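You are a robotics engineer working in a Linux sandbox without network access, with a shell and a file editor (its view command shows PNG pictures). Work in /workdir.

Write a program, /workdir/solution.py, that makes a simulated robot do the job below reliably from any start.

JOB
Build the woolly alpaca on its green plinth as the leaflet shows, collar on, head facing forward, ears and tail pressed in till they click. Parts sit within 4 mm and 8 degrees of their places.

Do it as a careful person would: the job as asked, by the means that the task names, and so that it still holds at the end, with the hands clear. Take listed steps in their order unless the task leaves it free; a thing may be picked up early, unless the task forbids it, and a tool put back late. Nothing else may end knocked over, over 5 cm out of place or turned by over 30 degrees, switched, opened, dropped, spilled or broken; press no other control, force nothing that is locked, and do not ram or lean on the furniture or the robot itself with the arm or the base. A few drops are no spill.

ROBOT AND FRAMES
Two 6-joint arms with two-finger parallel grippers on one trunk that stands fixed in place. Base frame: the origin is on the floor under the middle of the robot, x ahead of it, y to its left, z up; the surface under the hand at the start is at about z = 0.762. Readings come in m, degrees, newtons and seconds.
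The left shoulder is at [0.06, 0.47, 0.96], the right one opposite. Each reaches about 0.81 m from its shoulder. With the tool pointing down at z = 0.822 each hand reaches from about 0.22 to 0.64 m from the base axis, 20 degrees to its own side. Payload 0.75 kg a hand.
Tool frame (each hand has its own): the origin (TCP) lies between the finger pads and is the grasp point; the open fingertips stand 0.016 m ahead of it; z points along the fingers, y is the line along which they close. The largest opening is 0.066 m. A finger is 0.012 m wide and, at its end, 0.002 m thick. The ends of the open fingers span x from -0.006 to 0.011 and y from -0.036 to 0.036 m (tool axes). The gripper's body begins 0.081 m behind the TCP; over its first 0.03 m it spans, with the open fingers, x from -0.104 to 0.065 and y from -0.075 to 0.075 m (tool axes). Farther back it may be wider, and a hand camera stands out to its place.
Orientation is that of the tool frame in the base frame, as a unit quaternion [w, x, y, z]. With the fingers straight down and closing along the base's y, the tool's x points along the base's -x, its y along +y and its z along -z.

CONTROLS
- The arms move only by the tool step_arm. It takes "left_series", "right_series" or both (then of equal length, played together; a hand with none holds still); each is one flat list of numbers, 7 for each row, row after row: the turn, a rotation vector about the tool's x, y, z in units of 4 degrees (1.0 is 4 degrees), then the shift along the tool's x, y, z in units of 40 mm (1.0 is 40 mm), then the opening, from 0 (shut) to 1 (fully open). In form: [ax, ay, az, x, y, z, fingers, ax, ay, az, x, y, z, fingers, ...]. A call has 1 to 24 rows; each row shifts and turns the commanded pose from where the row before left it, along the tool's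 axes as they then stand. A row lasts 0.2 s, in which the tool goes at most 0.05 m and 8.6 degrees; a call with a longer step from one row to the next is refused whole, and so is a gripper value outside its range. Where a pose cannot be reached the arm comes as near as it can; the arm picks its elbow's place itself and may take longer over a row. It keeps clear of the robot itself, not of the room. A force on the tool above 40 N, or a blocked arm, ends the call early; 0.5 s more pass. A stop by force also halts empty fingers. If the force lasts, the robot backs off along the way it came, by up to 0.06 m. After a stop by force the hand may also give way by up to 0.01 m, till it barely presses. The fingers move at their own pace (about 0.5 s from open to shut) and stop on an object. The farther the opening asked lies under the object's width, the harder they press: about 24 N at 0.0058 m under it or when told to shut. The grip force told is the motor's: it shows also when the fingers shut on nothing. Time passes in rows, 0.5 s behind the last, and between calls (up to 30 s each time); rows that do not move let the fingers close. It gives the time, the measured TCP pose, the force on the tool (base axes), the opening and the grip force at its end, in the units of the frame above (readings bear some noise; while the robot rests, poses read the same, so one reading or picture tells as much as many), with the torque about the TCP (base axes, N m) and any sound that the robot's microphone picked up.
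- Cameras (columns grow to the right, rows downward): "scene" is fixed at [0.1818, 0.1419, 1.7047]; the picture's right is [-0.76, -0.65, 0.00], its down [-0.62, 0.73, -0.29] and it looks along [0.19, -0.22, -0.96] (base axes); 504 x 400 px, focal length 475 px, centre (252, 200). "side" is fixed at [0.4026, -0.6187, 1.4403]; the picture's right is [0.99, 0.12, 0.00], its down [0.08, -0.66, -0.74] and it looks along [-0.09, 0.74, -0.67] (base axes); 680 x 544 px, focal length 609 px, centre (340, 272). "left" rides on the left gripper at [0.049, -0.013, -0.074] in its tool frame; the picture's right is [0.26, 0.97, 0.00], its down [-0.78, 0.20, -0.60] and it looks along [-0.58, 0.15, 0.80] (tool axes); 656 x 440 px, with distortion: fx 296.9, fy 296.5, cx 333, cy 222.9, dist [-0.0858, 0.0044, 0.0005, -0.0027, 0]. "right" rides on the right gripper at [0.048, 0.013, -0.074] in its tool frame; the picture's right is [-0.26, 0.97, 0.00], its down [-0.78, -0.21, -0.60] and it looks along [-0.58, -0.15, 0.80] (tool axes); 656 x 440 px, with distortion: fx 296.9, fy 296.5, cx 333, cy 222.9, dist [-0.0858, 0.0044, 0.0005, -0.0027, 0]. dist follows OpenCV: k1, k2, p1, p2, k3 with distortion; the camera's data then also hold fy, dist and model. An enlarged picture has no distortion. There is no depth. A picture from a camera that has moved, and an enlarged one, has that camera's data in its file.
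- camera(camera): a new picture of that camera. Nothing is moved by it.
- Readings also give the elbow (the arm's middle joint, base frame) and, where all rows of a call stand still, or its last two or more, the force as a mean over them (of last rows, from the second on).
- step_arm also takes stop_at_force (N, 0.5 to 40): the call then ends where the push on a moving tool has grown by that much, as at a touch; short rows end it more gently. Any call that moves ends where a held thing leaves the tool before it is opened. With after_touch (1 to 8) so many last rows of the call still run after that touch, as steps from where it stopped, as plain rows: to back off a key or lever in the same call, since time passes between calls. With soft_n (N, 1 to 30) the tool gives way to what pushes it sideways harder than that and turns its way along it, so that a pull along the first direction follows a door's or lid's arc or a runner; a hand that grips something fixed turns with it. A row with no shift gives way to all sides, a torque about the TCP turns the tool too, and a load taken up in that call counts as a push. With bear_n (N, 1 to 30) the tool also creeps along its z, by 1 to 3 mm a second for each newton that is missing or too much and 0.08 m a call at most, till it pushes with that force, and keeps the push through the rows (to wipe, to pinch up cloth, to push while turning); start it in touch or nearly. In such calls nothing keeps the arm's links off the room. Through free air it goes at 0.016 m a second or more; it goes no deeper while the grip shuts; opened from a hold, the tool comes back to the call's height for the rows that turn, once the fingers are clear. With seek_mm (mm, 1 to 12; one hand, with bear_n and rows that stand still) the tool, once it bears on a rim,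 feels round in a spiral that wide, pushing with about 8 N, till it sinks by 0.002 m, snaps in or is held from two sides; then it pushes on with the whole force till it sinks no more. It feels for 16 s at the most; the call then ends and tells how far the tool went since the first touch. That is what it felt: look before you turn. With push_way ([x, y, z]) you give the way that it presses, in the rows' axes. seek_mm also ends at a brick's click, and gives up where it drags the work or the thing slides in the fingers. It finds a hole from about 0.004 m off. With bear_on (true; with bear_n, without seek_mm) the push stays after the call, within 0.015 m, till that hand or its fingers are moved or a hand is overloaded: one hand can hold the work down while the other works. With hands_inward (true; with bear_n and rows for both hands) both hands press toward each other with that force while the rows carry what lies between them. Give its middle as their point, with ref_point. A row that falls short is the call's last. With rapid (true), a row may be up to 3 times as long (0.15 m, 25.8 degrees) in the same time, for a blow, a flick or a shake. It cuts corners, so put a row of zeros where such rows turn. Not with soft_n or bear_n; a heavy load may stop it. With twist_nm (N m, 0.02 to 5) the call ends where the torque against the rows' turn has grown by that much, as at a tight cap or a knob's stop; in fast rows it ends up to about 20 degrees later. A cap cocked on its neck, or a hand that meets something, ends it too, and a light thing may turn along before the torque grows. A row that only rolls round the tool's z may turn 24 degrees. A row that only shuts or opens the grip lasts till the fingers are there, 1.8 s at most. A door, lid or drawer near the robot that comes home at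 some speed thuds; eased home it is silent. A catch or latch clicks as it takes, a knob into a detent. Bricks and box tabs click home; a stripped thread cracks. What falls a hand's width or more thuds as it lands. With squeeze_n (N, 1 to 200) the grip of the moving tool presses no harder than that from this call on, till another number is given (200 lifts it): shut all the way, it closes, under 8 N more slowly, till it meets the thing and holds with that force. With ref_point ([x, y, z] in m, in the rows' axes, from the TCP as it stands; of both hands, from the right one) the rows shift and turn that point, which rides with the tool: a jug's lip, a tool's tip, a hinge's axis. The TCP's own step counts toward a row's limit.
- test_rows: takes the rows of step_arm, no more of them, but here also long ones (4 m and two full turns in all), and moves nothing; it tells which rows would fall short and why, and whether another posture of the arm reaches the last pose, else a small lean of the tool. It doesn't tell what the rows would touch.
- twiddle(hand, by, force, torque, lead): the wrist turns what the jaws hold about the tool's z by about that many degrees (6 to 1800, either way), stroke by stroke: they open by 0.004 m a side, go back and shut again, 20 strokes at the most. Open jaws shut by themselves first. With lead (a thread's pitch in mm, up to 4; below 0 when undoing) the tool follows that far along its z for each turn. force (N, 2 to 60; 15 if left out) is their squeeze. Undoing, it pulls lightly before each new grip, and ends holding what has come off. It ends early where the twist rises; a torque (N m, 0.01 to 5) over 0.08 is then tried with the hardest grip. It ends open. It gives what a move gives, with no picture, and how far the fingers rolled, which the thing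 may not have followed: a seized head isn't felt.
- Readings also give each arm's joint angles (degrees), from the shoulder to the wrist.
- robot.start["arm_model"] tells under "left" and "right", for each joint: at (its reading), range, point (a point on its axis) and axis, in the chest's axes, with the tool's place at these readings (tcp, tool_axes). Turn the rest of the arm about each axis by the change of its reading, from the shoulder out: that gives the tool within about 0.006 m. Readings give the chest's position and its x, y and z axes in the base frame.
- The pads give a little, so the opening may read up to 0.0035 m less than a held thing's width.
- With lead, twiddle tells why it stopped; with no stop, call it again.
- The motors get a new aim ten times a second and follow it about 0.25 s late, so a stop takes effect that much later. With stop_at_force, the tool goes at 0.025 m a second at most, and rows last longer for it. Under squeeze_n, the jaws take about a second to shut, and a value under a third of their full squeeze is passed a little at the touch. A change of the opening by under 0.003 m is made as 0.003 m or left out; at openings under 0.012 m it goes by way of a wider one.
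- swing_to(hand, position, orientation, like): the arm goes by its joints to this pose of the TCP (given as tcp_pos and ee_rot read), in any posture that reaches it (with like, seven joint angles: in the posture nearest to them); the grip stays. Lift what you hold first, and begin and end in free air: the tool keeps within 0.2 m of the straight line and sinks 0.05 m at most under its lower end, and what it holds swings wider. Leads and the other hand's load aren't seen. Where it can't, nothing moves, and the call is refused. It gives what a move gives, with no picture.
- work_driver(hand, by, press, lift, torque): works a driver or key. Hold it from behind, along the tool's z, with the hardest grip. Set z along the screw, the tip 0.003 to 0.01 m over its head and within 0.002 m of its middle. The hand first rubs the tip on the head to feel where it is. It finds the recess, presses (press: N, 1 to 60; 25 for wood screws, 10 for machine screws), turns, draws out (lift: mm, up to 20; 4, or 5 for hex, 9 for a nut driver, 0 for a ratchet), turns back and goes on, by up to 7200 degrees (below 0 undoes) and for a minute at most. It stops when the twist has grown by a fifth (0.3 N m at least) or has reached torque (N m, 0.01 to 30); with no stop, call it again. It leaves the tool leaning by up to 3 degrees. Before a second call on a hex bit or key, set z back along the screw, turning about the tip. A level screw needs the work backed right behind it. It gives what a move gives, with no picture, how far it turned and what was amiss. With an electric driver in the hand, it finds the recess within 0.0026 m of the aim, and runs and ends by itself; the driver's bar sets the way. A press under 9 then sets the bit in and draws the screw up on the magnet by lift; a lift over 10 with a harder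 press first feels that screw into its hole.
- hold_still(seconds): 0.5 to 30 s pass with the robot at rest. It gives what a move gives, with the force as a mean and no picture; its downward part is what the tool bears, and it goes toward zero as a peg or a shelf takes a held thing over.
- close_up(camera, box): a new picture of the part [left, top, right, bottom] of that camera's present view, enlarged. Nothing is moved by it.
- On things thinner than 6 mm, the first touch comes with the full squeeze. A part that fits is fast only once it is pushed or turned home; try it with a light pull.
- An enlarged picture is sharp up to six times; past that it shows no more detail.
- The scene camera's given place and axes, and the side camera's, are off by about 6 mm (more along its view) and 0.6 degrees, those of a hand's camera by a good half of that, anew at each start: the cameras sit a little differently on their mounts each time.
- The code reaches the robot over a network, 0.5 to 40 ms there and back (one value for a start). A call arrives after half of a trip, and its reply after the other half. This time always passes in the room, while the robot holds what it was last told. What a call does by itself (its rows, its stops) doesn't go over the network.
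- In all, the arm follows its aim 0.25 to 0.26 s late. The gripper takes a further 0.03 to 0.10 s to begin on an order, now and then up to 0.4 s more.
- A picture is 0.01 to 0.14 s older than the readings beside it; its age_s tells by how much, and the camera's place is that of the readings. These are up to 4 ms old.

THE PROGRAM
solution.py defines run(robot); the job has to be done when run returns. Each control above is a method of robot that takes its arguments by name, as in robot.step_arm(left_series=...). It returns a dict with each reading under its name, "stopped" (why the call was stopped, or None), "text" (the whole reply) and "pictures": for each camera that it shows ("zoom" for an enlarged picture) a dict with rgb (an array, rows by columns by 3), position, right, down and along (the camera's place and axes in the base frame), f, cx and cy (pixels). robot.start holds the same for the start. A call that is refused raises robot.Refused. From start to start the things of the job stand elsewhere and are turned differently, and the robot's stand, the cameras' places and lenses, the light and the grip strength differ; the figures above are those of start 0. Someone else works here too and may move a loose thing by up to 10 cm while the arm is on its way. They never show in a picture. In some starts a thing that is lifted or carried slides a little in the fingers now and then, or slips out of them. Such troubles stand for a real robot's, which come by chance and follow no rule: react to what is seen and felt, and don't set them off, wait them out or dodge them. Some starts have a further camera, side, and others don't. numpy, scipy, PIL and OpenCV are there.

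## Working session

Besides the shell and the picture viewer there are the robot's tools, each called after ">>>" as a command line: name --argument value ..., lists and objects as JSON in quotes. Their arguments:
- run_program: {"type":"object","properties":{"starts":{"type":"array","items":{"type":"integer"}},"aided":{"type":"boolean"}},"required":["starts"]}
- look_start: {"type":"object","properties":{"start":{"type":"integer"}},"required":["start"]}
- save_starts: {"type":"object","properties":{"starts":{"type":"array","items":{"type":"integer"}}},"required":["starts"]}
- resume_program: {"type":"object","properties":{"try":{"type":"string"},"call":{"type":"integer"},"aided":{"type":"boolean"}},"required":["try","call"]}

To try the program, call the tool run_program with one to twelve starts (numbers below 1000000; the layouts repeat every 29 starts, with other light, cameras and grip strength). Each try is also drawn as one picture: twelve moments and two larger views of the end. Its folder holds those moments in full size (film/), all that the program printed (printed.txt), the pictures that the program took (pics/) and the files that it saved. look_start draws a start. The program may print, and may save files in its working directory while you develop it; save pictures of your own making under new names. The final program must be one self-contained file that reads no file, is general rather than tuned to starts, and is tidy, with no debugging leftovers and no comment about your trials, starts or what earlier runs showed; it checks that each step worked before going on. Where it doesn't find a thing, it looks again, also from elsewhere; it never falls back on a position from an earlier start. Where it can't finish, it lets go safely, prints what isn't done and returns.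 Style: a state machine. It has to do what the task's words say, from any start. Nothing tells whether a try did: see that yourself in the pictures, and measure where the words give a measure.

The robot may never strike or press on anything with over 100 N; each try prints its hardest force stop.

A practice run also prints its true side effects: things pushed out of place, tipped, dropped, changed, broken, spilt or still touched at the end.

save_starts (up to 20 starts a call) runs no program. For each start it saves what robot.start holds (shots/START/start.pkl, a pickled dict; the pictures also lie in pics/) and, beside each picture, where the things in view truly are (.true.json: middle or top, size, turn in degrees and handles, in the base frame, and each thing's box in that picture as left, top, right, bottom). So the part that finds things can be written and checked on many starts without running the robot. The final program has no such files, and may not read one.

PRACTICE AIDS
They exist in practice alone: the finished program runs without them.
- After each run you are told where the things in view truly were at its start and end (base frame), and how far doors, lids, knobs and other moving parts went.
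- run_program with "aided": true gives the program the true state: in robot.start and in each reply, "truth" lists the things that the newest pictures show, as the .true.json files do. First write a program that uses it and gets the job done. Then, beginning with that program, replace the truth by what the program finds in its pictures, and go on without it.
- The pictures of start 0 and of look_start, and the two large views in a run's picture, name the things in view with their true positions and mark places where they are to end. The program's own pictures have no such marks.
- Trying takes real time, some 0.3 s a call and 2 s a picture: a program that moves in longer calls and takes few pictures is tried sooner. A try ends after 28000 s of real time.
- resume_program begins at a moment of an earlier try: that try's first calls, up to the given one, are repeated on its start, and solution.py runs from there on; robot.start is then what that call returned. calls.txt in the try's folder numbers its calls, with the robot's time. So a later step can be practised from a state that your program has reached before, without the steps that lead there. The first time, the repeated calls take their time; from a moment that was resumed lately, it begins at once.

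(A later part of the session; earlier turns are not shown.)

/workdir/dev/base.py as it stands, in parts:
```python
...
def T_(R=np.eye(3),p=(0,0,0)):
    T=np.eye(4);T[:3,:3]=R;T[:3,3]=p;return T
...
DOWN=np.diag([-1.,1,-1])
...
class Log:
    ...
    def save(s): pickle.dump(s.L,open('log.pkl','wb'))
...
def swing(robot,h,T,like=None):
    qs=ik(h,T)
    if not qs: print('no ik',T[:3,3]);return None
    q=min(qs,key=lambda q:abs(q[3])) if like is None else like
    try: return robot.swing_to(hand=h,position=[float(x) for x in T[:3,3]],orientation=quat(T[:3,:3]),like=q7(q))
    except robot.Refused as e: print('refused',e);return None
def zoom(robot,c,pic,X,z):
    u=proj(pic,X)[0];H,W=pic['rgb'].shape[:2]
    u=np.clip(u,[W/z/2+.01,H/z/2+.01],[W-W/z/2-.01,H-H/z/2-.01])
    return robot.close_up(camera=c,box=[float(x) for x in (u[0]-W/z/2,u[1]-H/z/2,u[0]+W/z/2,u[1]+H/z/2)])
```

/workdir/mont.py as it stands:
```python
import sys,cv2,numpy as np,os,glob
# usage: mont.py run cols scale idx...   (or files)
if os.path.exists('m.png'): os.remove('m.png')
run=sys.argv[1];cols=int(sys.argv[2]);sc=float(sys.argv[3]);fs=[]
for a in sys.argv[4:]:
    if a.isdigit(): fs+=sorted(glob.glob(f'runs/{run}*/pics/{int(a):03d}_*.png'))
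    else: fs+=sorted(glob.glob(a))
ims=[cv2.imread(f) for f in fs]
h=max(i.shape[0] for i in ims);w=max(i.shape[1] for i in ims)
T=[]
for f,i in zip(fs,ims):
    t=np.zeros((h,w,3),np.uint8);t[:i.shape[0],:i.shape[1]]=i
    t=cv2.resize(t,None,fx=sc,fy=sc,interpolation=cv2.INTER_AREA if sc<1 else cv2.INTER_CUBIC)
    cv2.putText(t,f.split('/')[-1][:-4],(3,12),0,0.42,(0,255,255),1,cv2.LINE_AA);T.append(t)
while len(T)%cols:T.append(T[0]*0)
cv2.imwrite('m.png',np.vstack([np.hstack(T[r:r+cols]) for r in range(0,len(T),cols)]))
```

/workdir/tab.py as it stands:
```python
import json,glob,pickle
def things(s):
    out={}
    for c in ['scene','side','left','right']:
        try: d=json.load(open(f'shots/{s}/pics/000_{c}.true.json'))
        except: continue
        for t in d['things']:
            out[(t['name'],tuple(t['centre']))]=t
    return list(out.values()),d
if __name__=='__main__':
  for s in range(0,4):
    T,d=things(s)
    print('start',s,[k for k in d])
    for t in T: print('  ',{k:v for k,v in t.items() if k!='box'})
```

View /workdir/m.png

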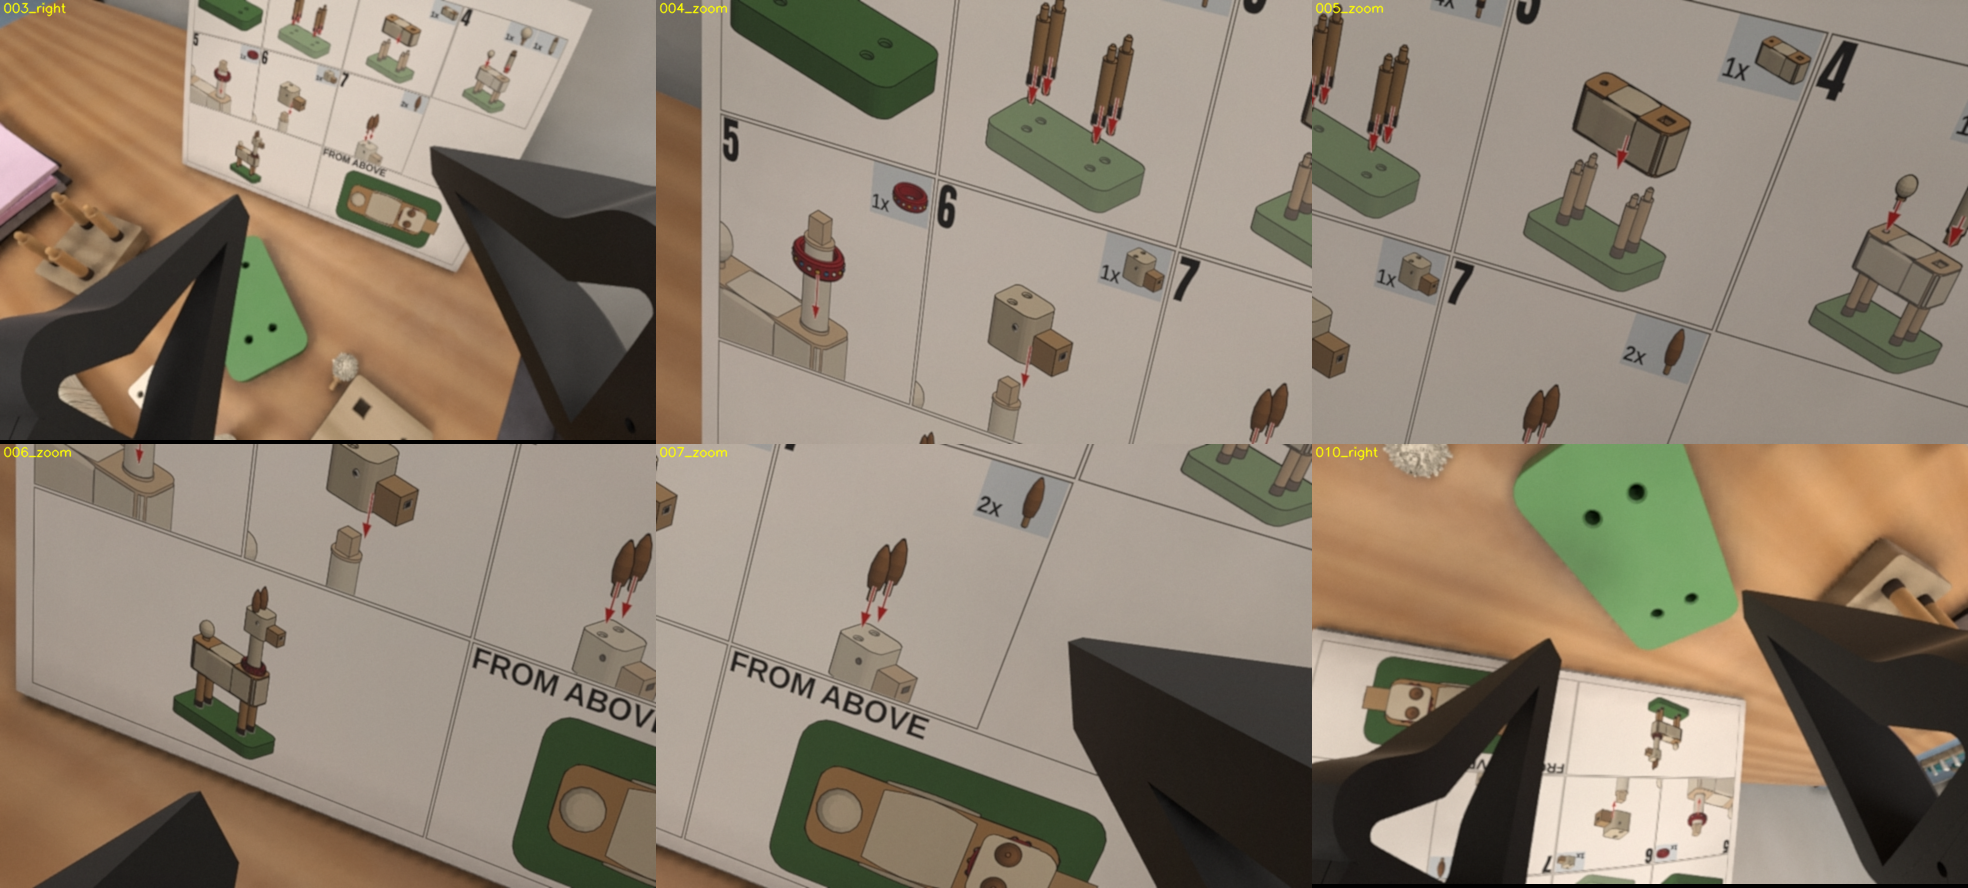

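```bash
cd /workdir; python3 mont.py 007 3 1 14 17 20 21 25 29 32 34 35
```

```text
(no output)
```

View /workdir/m.png

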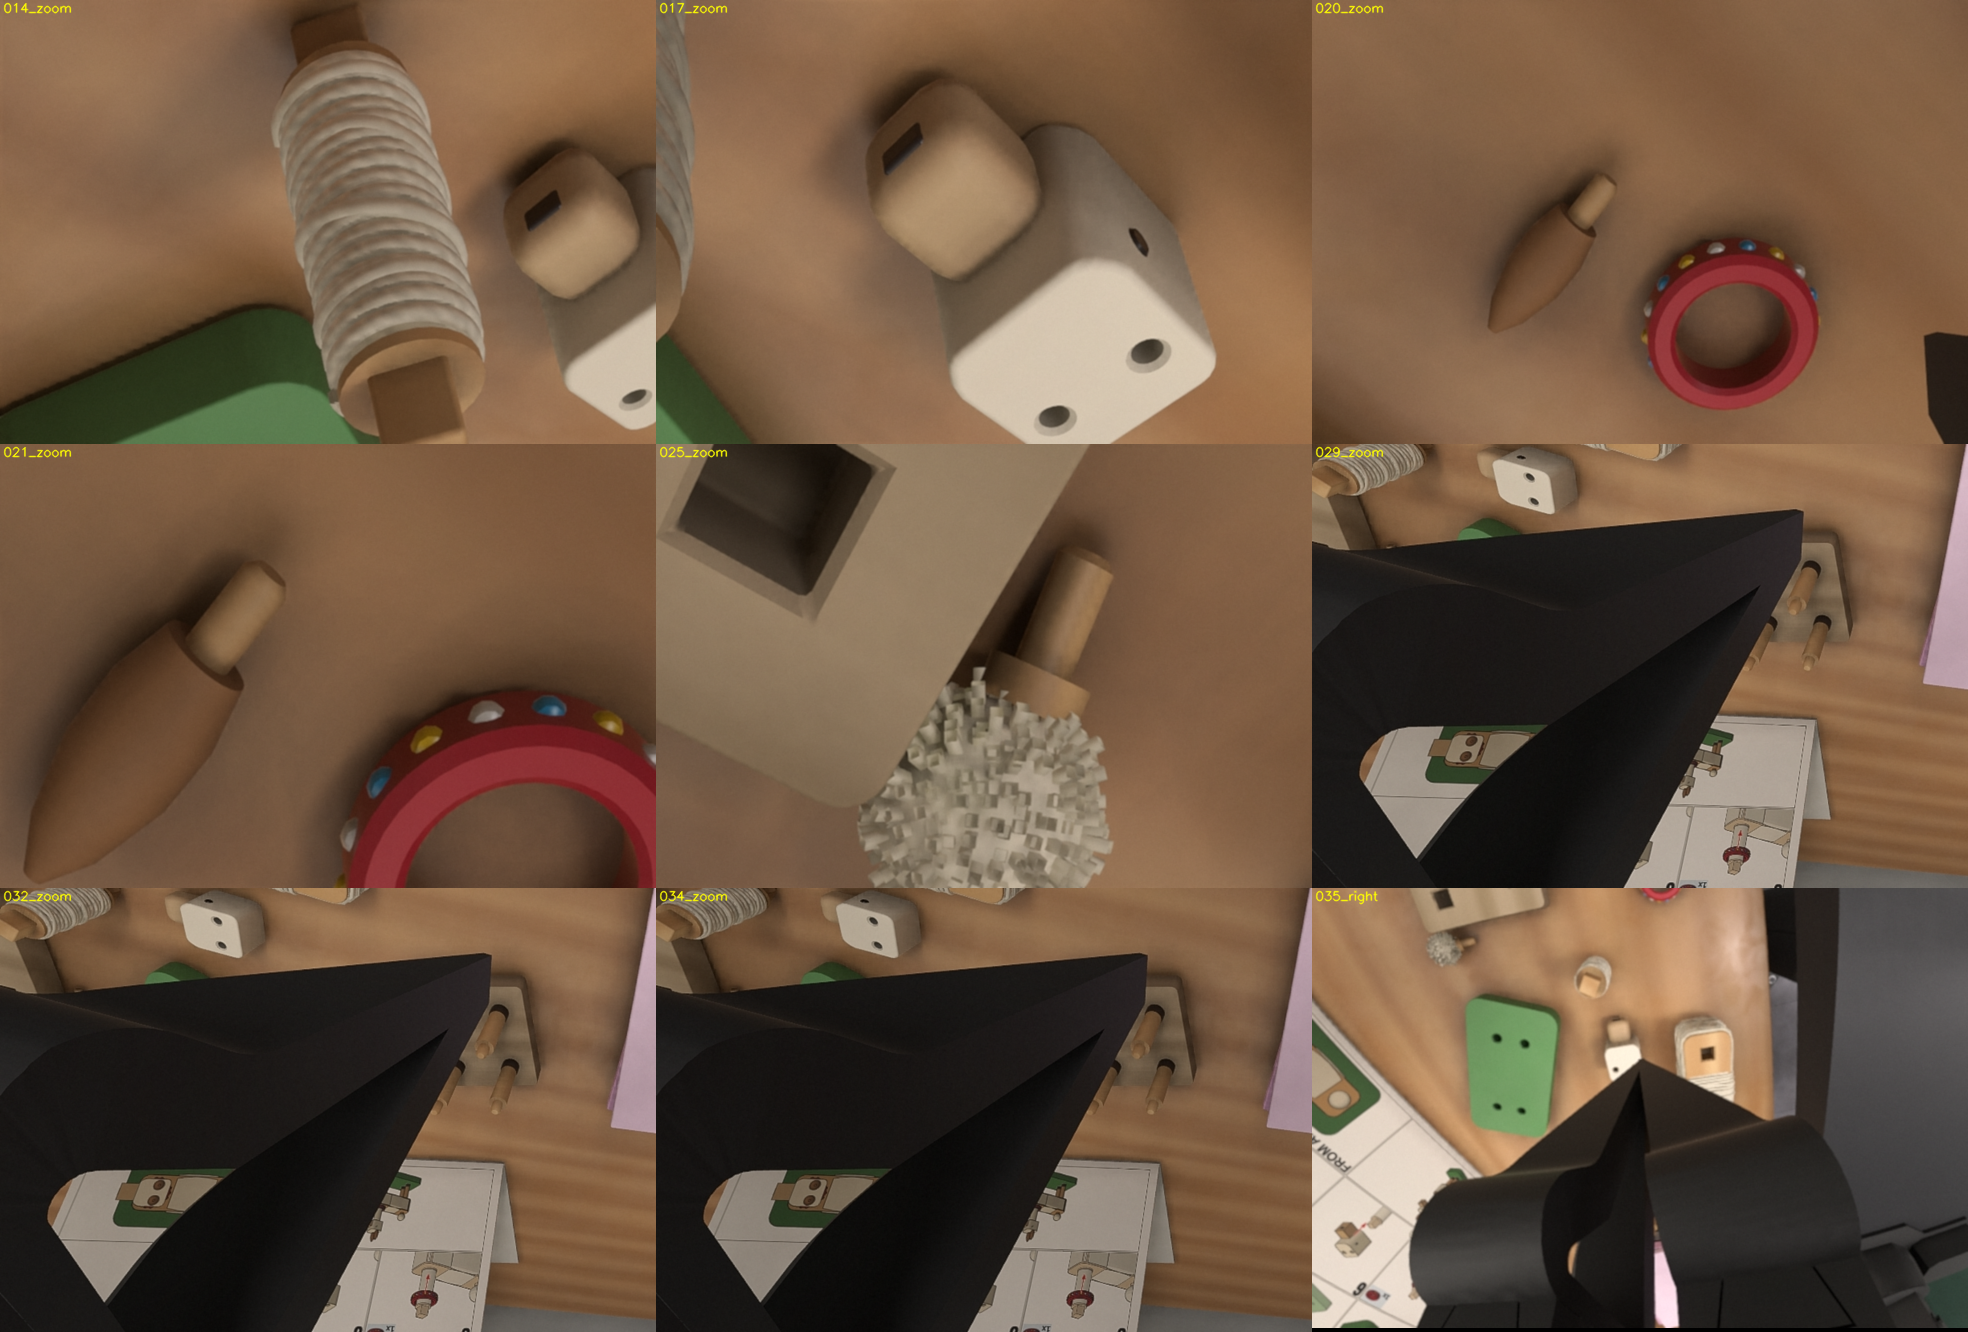

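```bash
cd /workdir; cat > solution.py <<'E'
import sys; sys.path.insert(0,'/workdir/dev')
from base import *
def run(robot):
    robot=Log(robot);t=time.time()
    try: go(robot)
    finally: robot.save();print('wall',t%10000,time.time()-t)
def go(robot):
    r=robot.start;seen={}
    swing(robot,'right',T_(DOWN,[0.2,-0.5,1.08]))
    swing(robot,'left',T_(DOWN,[0.2,0.5,1.08]))
    r=robot.camera(camera='scene');sc=r['pictures']['scene'];sd=robot.start['pictures'].get('side')
    for t in r['truth']:
        if any(k in t['name'] for k in ('leaflet','folder','alpaca leg')):continue
        zoom(robot,'scene',sc,t['centre'],6 if max(t['size'])<0.085 else 4.5)
        if sd: zoom(robot,'side',sd,t['centre'],6)
    for g in (1,0.5,0):
        robot.step_arm(left_series=[0,0,0,0,0,0,g],right_series=[0,0,0,0,0,0,g])
        for h in ('left','right'): robot.close_up(camera=h,box=[164,90,492,310])
E
```

```text
(no output)
```

>>> run_program --starts '[4,8,13,29]' --aided true

```text
start 4: the program ran to its end; ended at 8 s after 28 calls; force stops 0; side effects: none; picture: runs/008_start4/film.png
truly, at the start (base frame, m): alpaca plinth middle [0.422, 0.017, 0.773], turned 76.0 degrees; alpaca leg middle [0.363, 0.185, 0.811], turned -89.0 degrees; alpaca leg middle [0.417, 0.186, 0.811], turned -89.0 degrees; alpaca leg middle [0.364, 0.137, 0.811], turned -89.0 degrees; alpaca leg middle [0.418, 0.138, 0.811], turned -89.0 degrees; alpaca body middle [0.275, 0.139, 0.786], turned 105.0 degrees; alpaca neck middle [0.381, -0.103, 0.803], turned -170.0 degrees; beaded collar middle [0.532, -0.059, 0.767], turned -83.0 degrees; alpaca head middle [0.299, 0.005, 0.778], turned -88.0 degrees; alpaca ear middle [0.496, 0.14, 0.768], turned -161.0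 degrees; alpaca ear middle [0.27, -0.214, 0.768], turned 90.0 degrees; pompom tail middle [0.291, -0.101, 0.771], turned -149.0 degrees; parts rack middle [0.415, -0.2, 0.774], turned -90.0 degrees; leg rack middle [0.391, 0.162, 0.774], turned -89.0 degrees; woolly alpaca leaflet middle [0.686, -0.013, 0.895], turned -92.0 degrees; folder middle [0.345, 0.479, 0.81], turned -88.0 degrees
truly, at the end (base frame, m): alpaca plinth middle [0.422, 0.017, 0.773], turned 76.0 degrees; alpaca leg middle [0.363, 0.185, 0.811], turned -89.0 degrees; alpaca leg middle [0.417, 0.186, 0.811], turned -89.0 degrees; alpaca leg middle [0.364, 0.137, 0.811], turned -89.0 degrees; alpaca leg middle [0.418, 0.138, 0.811], turned -89.0 degrees; alpaca body middle [0.275, 0.139, 0.786], turned 105.0 degrees; alpaca neck middle [0.381, -0.103, 0.803], turned -170.0 degrees; beaded collar middle [0.532, -0.059, 0.767], turned -83.0 degrees; alpaca head middle [0.299, 0.005, 0.778], turned -88.0 degrees; alpaca ear middle [0.496, 0.14, 0.768], turned -161.0 degrees; alpaca ear middle [0.27, -0.214, 0.768], turned 90.0 degrees; pompom tail middle [0.291, -0.101, 0.771], turned -149.0 degrees; folder middle [0.345, 0.479, 0.81], turned -88.0 degrees; folder middle [0.345, 0.483, 0.8], turned -93.0 degrees; folder middle [0.345, 0.501, 0.79], turned -85.0 degrees; folder middle [0.345, 0.491, 0.778], turned -92.0 degrees
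wall 8565.98753786087 17.204498767852783

start 8: the program ran to its end; ended at 8 s after 30 calls; force stops 0; side effects: none; picture: runs/008_start8/film.png
truly, at the start (base frame, m): alpaca plinth middle [0.491, -0.076, 0.773], turned -87.0 degrees; alpaca leg middle [0.372, 0.163, 0.811], turned -96.0 degrees; alpaca leg middle [0.425, 0.158, 0.811], turned -96.0 degrees; alpaca leg middle [0.367, 0.115, 0.811], turned -96.0 degrees; alpaca leg middle [0.421, 0.11, 0.811], turned -96.0 degrees; alpaca body middle [0.358, -0.026, 0.786], turned -102.0 degrees; alpaca neck middle [0.413, -0.13, 0.803], turned -16.0 degrees; beaded collar middle [0.619, -0.221, 0.767], turned -90.0 degrees; alpaca head middle [0.596, -0.028, 0.778], turned -36.0 degrees; alpaca ear middle [0.547, -0.206, 0.768], turned -41.0 degrees; alpaca ear middle [0.307, -0.257, 0.768], turned -152.0 degrees; pompom tail middle [0.343, -0.274, 0.771], turned -92.0 degrees; leg rack middle [0.396, 0.136, 0.774], turned -96.0 degrees; parts rack middle [0.465, -0.25, 0.774], turned -90.0 degrees; folder middle [0.395, 0.429, 0.81], turned -88.0 degrees; folder middle [0.395, 0.433, 0.8], turned -93.0 degrees
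truly, at the end (base frame, m): alpaca plinth middle [0.491, -0.076, 0.773], turned -87.0 degrees; alpaca leg middle [0.372, 0.163, 0.811], turned -96.0 degrees; alpaca leg middle [0.425, 0.158, 0.811], turned -96.0 degrees; alpaca leg middle [0.367, 0.115, 0.811], turned -96.0 degrees; alpaca leg middle [0.421, 0.11, 0.811], turned -96.0 degrees; alpaca body middle [0.358, -0.026, 0.786], turned -102.0 degrees; alpaca neck middle [0.413, -0.13, 0.803], turned -16.0 degrees; beaded collar middle [0.619, -0.221, 0.767], turned -90.0 degrees; alpaca head middle [0.596, -0.028, 0.778], turned -36.0 degrees; alpaca ear middle [0.547, -0.206, 0.768], turned -41.0 degrees; alpaca ear middle [0.307, -0.257, 0.768], turned -152.0 degrees; pompom tail middle [0.343, -0.274, 0.771], turned -92.0 degrees; paste tub lid middle [0.41, 0.702, 0.908], turned -90.0 degrees; folder middle [0.395, 0.429, 0.81], turned -88.0 degrees; folder middle [0.395, 0.433, 0.8], turned -93.0 degrees; folder middle [0.395, 0.451, 0.79], turned -85.0 degrees
wall 8566.004043340683 18.751794576644897

start 13: the program ran to its end; ended at 7 s after 28 calls; force stops 0; side effects: none; picture: runs/008_start13/film.png
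truly, at the start (base frame, m): alpaca plinth middle [0.435, -0.02, 0.773], turned -90.0 degrees; alpaca leg middle [0.46, 0.194, 0.811], turned -71.0 degrees; alpaca leg middle [0.511, 0.212, 0.811], turned -71.0 degrees; alpaca leg middle [0.476, 0.149, 0.811], turned -71.0 degrees; alpaca leg middle [0.527, 0.167, 0.811], turned -71.0 degrees; alpaca body middle [0.539, -0.105, 0.786], turned 99.0 degrees; alpaca neck middle [0.316, -0.014, 0.803], turned -107.0 degrees; beaded collar middle [0.338, -0.077, 0.767], turned -34.0 degrees; alpaca head middle [0.261, -0.184, 0.778], turned -176.0 degrees; alpaca ear middle [0.537, -0.203, 0.768], turned 32.0 degrees; alpaca ear middle [0.43, -0.133, 0.768], turned 138.0 degrees; pompom tail middle [0.431, 0.086, 0.771], turned -3.0 degrees; parts rack middle [0.415, -0.2, 0.774], turned -90.0 degrees; leg rack middle [0.494, 0.18, 0.774], turned -71.0 degrees; woolly alpaca leaflet middle [0.7, -0.017, 0.895], turned -87.0 degrees; folder middle [0.345, 0.479, 0.81], turned -88.0 degrees
truly, at the end (base frame, m): alpaca plinth middle [0.435, -0.02, 0.773], turned -90.0 degrees; alpaca leg middle [0.46, 0.194, 0.811], turned -71.0 degrees; alpaca leg middle [0.511, 0.212, 0.811], turned -71.0 degrees; alpaca leg middle [0.476, 0.149, 0.811], turned -71.0 degrees; alpaca leg middle [0.527, 0.167, 0.811], turned -71.0 degrees; alpaca body middle [0.539, -0.105, 0.786], turned 99.0 degrees; alpaca neck middle [0.316, -0.014, 0.803], turned -107.0 degrees; beaded collar middle [0.338, -0.077, 0.767], turned -34.0 degrees; alpaca head middle [0.261, -0.184, 0.778], turned -176.0 degrees; alpaca ear middle [0.537, -0.203, 0.768], turned 32.0 degrees; alpaca ear middle [0.43, -0.133, 0.768], turned 138.0 degrees; pompom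 tail middle [0.431, 0.086, 0.771], turned -3.0 degrees; folder middle [0.345, 0.479, 0.81], turned -88.0 degrees; folder middle [0.345, 0.483, 0.8], turned -93.0 degrees; folder middle [0.345, 0.501, 0.79], turned -85.0 degrees; folder middle [0.345, 0.491, 0.778], turned -92.0 degrees
wall 8565.991171360016 16.96195936203003

start 29: the program ran to its end; ended at 8 s after 28 calls; force stops 0; side effects: none; picture: runs/008_start29/film.png
truly, at the start (base frame, m): alpaca plinth middle [0.477, -0.003, 0.773], turned 60.0 degrees; alpaca leg middle [0.386, 0.215, 0.811], turned -77.0 degrees; alpaca leg middle [0.439, 0.226, 0.811], turned -77.0 degrees; alpaca leg middle [0.397, 0.168, 0.811], turned -77.0 degrees; alpaca leg middle [0.45, 0.179, 0.811], turned -77.0 degrees; alpaca body middle [0.285, 0.058, 0.786], turned -97.0 degrees; alpaca neck middle [0.358, -0.072, 0.803], turned -39.0 degrees; beaded collar middle [0.285, -0.128, 0.767], turned -108.0 degrees; alpaca head middle [0.358, 0.003, 0.778], turned -96.0 degrees; alpaca ear middle [0.296, -0.168, 0.768], turned 88.0 degrees; alpaca ear middle [0.249, -0.227, 0.768], turned -142.0 degrees; pompom tail middle [0.47, -0.128, 0.771], turned 178.0 degrees; leg rack middle [0.418, 0.197, 0.774], turned -77.0 degrees; parts rack middle [0.423, -0.18, 0.774], turned -97.0 degrees; folder middle [0.345, 0.479, 0.81], turned -88.0 degrees; folder middle [0.345, 0.483, 0.8], turned -93.0 degrees
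truly, at the end (base frame, m): alpaca plinth middle [0.477, -0.003, 0.773], turned 60.0 degrees; alpaca leg middle [0.386, 0.215, 0.811], turned -77.0 degrees; alpaca leg middle [0.439, 0.226, 0.811], turned -77.0 degrees; alpaca leg middle [0.397, 0.168, 0.811], turned -77.0 degrees; alpaca leg middle [0.45, 0.179, 0.811], turned -77.0 degrees; alpaca body middle [0.285, 0.058, 0.786], turned -97.0 degrees; alpaca neck middle [0.358, -0.072, 0.803], turned -39.0 degrees; beaded collar middle [0.285, -0.128, 0.767], turned -108.0 degrees; alpaca head middle [0.358, 0.003, 0.778], turned -96.0 degrees; alpaca ear middle [0.296, -0.168, 0.768], turned 88.0 degrees; alpaca ear middle [0.249, -0.227, 0.768], turned -142.0 degrees; pompom tail middle [0.47, -0.128, 0.771], turned 178.0 degrees; folder middle [0.345, 0.479, 0.81], turned -88.0 degrees; folder middle [0.345, 0.483, 0.8], turned -93.0 degrees; folder middle [0.345, 0.501, 0.79], turned -85.0 degrees; folder middle [0.345, 0.491, 0.778], turned -92.0 degrees
wall 8566.102624416351 17.911168336868286
```

```bash
cd /workdir; ls runs; tail -qn1 runs/*/printed.txt | grep wall
```

```text
002_start1
004_start0
005_start0
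006_start0
007_start0
008_start13
008_start29
008_start4
008_start8
wall 8565.991171360016 16.96195936203003
wall 8566.102624416351 17.911168336868286
wall 8565.98753786087 17.204498767852783
wall 8566.004043340683 18.751794576644897
```

```bash
cd /workdir; python3 - <<'E'
from tab import things
for s in (1,30,2,31,3,32,4,33):
    print(s,[(t['centre'][:2],t['yaw']) for t in things(s)[0] if t['name'] in('alpaca plinth','alpaca head','woolly alpaca leaflet')])
E
python3 mont.py 008_start8 4 0.75 5 7 9 11 13 15 17 19 21 23 24 25
```

```text
1 [([0.435, 0.07], 139.0), ([0.267, -0.013], 31.0), ([0.637, 0.098], -89.0)]
30 [([0.435, 0.07], 139.0), ([0.267, -0.013], 31.0), ([0.637, 0.098], -89.0)]
2 [([0.428, -0.023], -94.0), ([0.536, -0.198], -174.0), ([0.683, -0.006], -91.0)]
31 [([0.428, -0.023], -94.0), ([0.536, -0.198], -174.0), ([0.683, -0.006], -91.0)]
3 [([0.438, 0.026], 178.0), ([0.514, -0.159], 66.0)]
32 [([0.438, 0.026], 178.0), ([0.514, -0.159], 66.0), ([0.713, -0.026], -90.0)]
4 [([0.422, 0.017], 76.0), ([0.299, 0.005], -88.0), ([0.686, -0.013], -92.0)]
33 [([0.422, 0.017], 76.0), ([0.299, 0.005], -88.0)]
```

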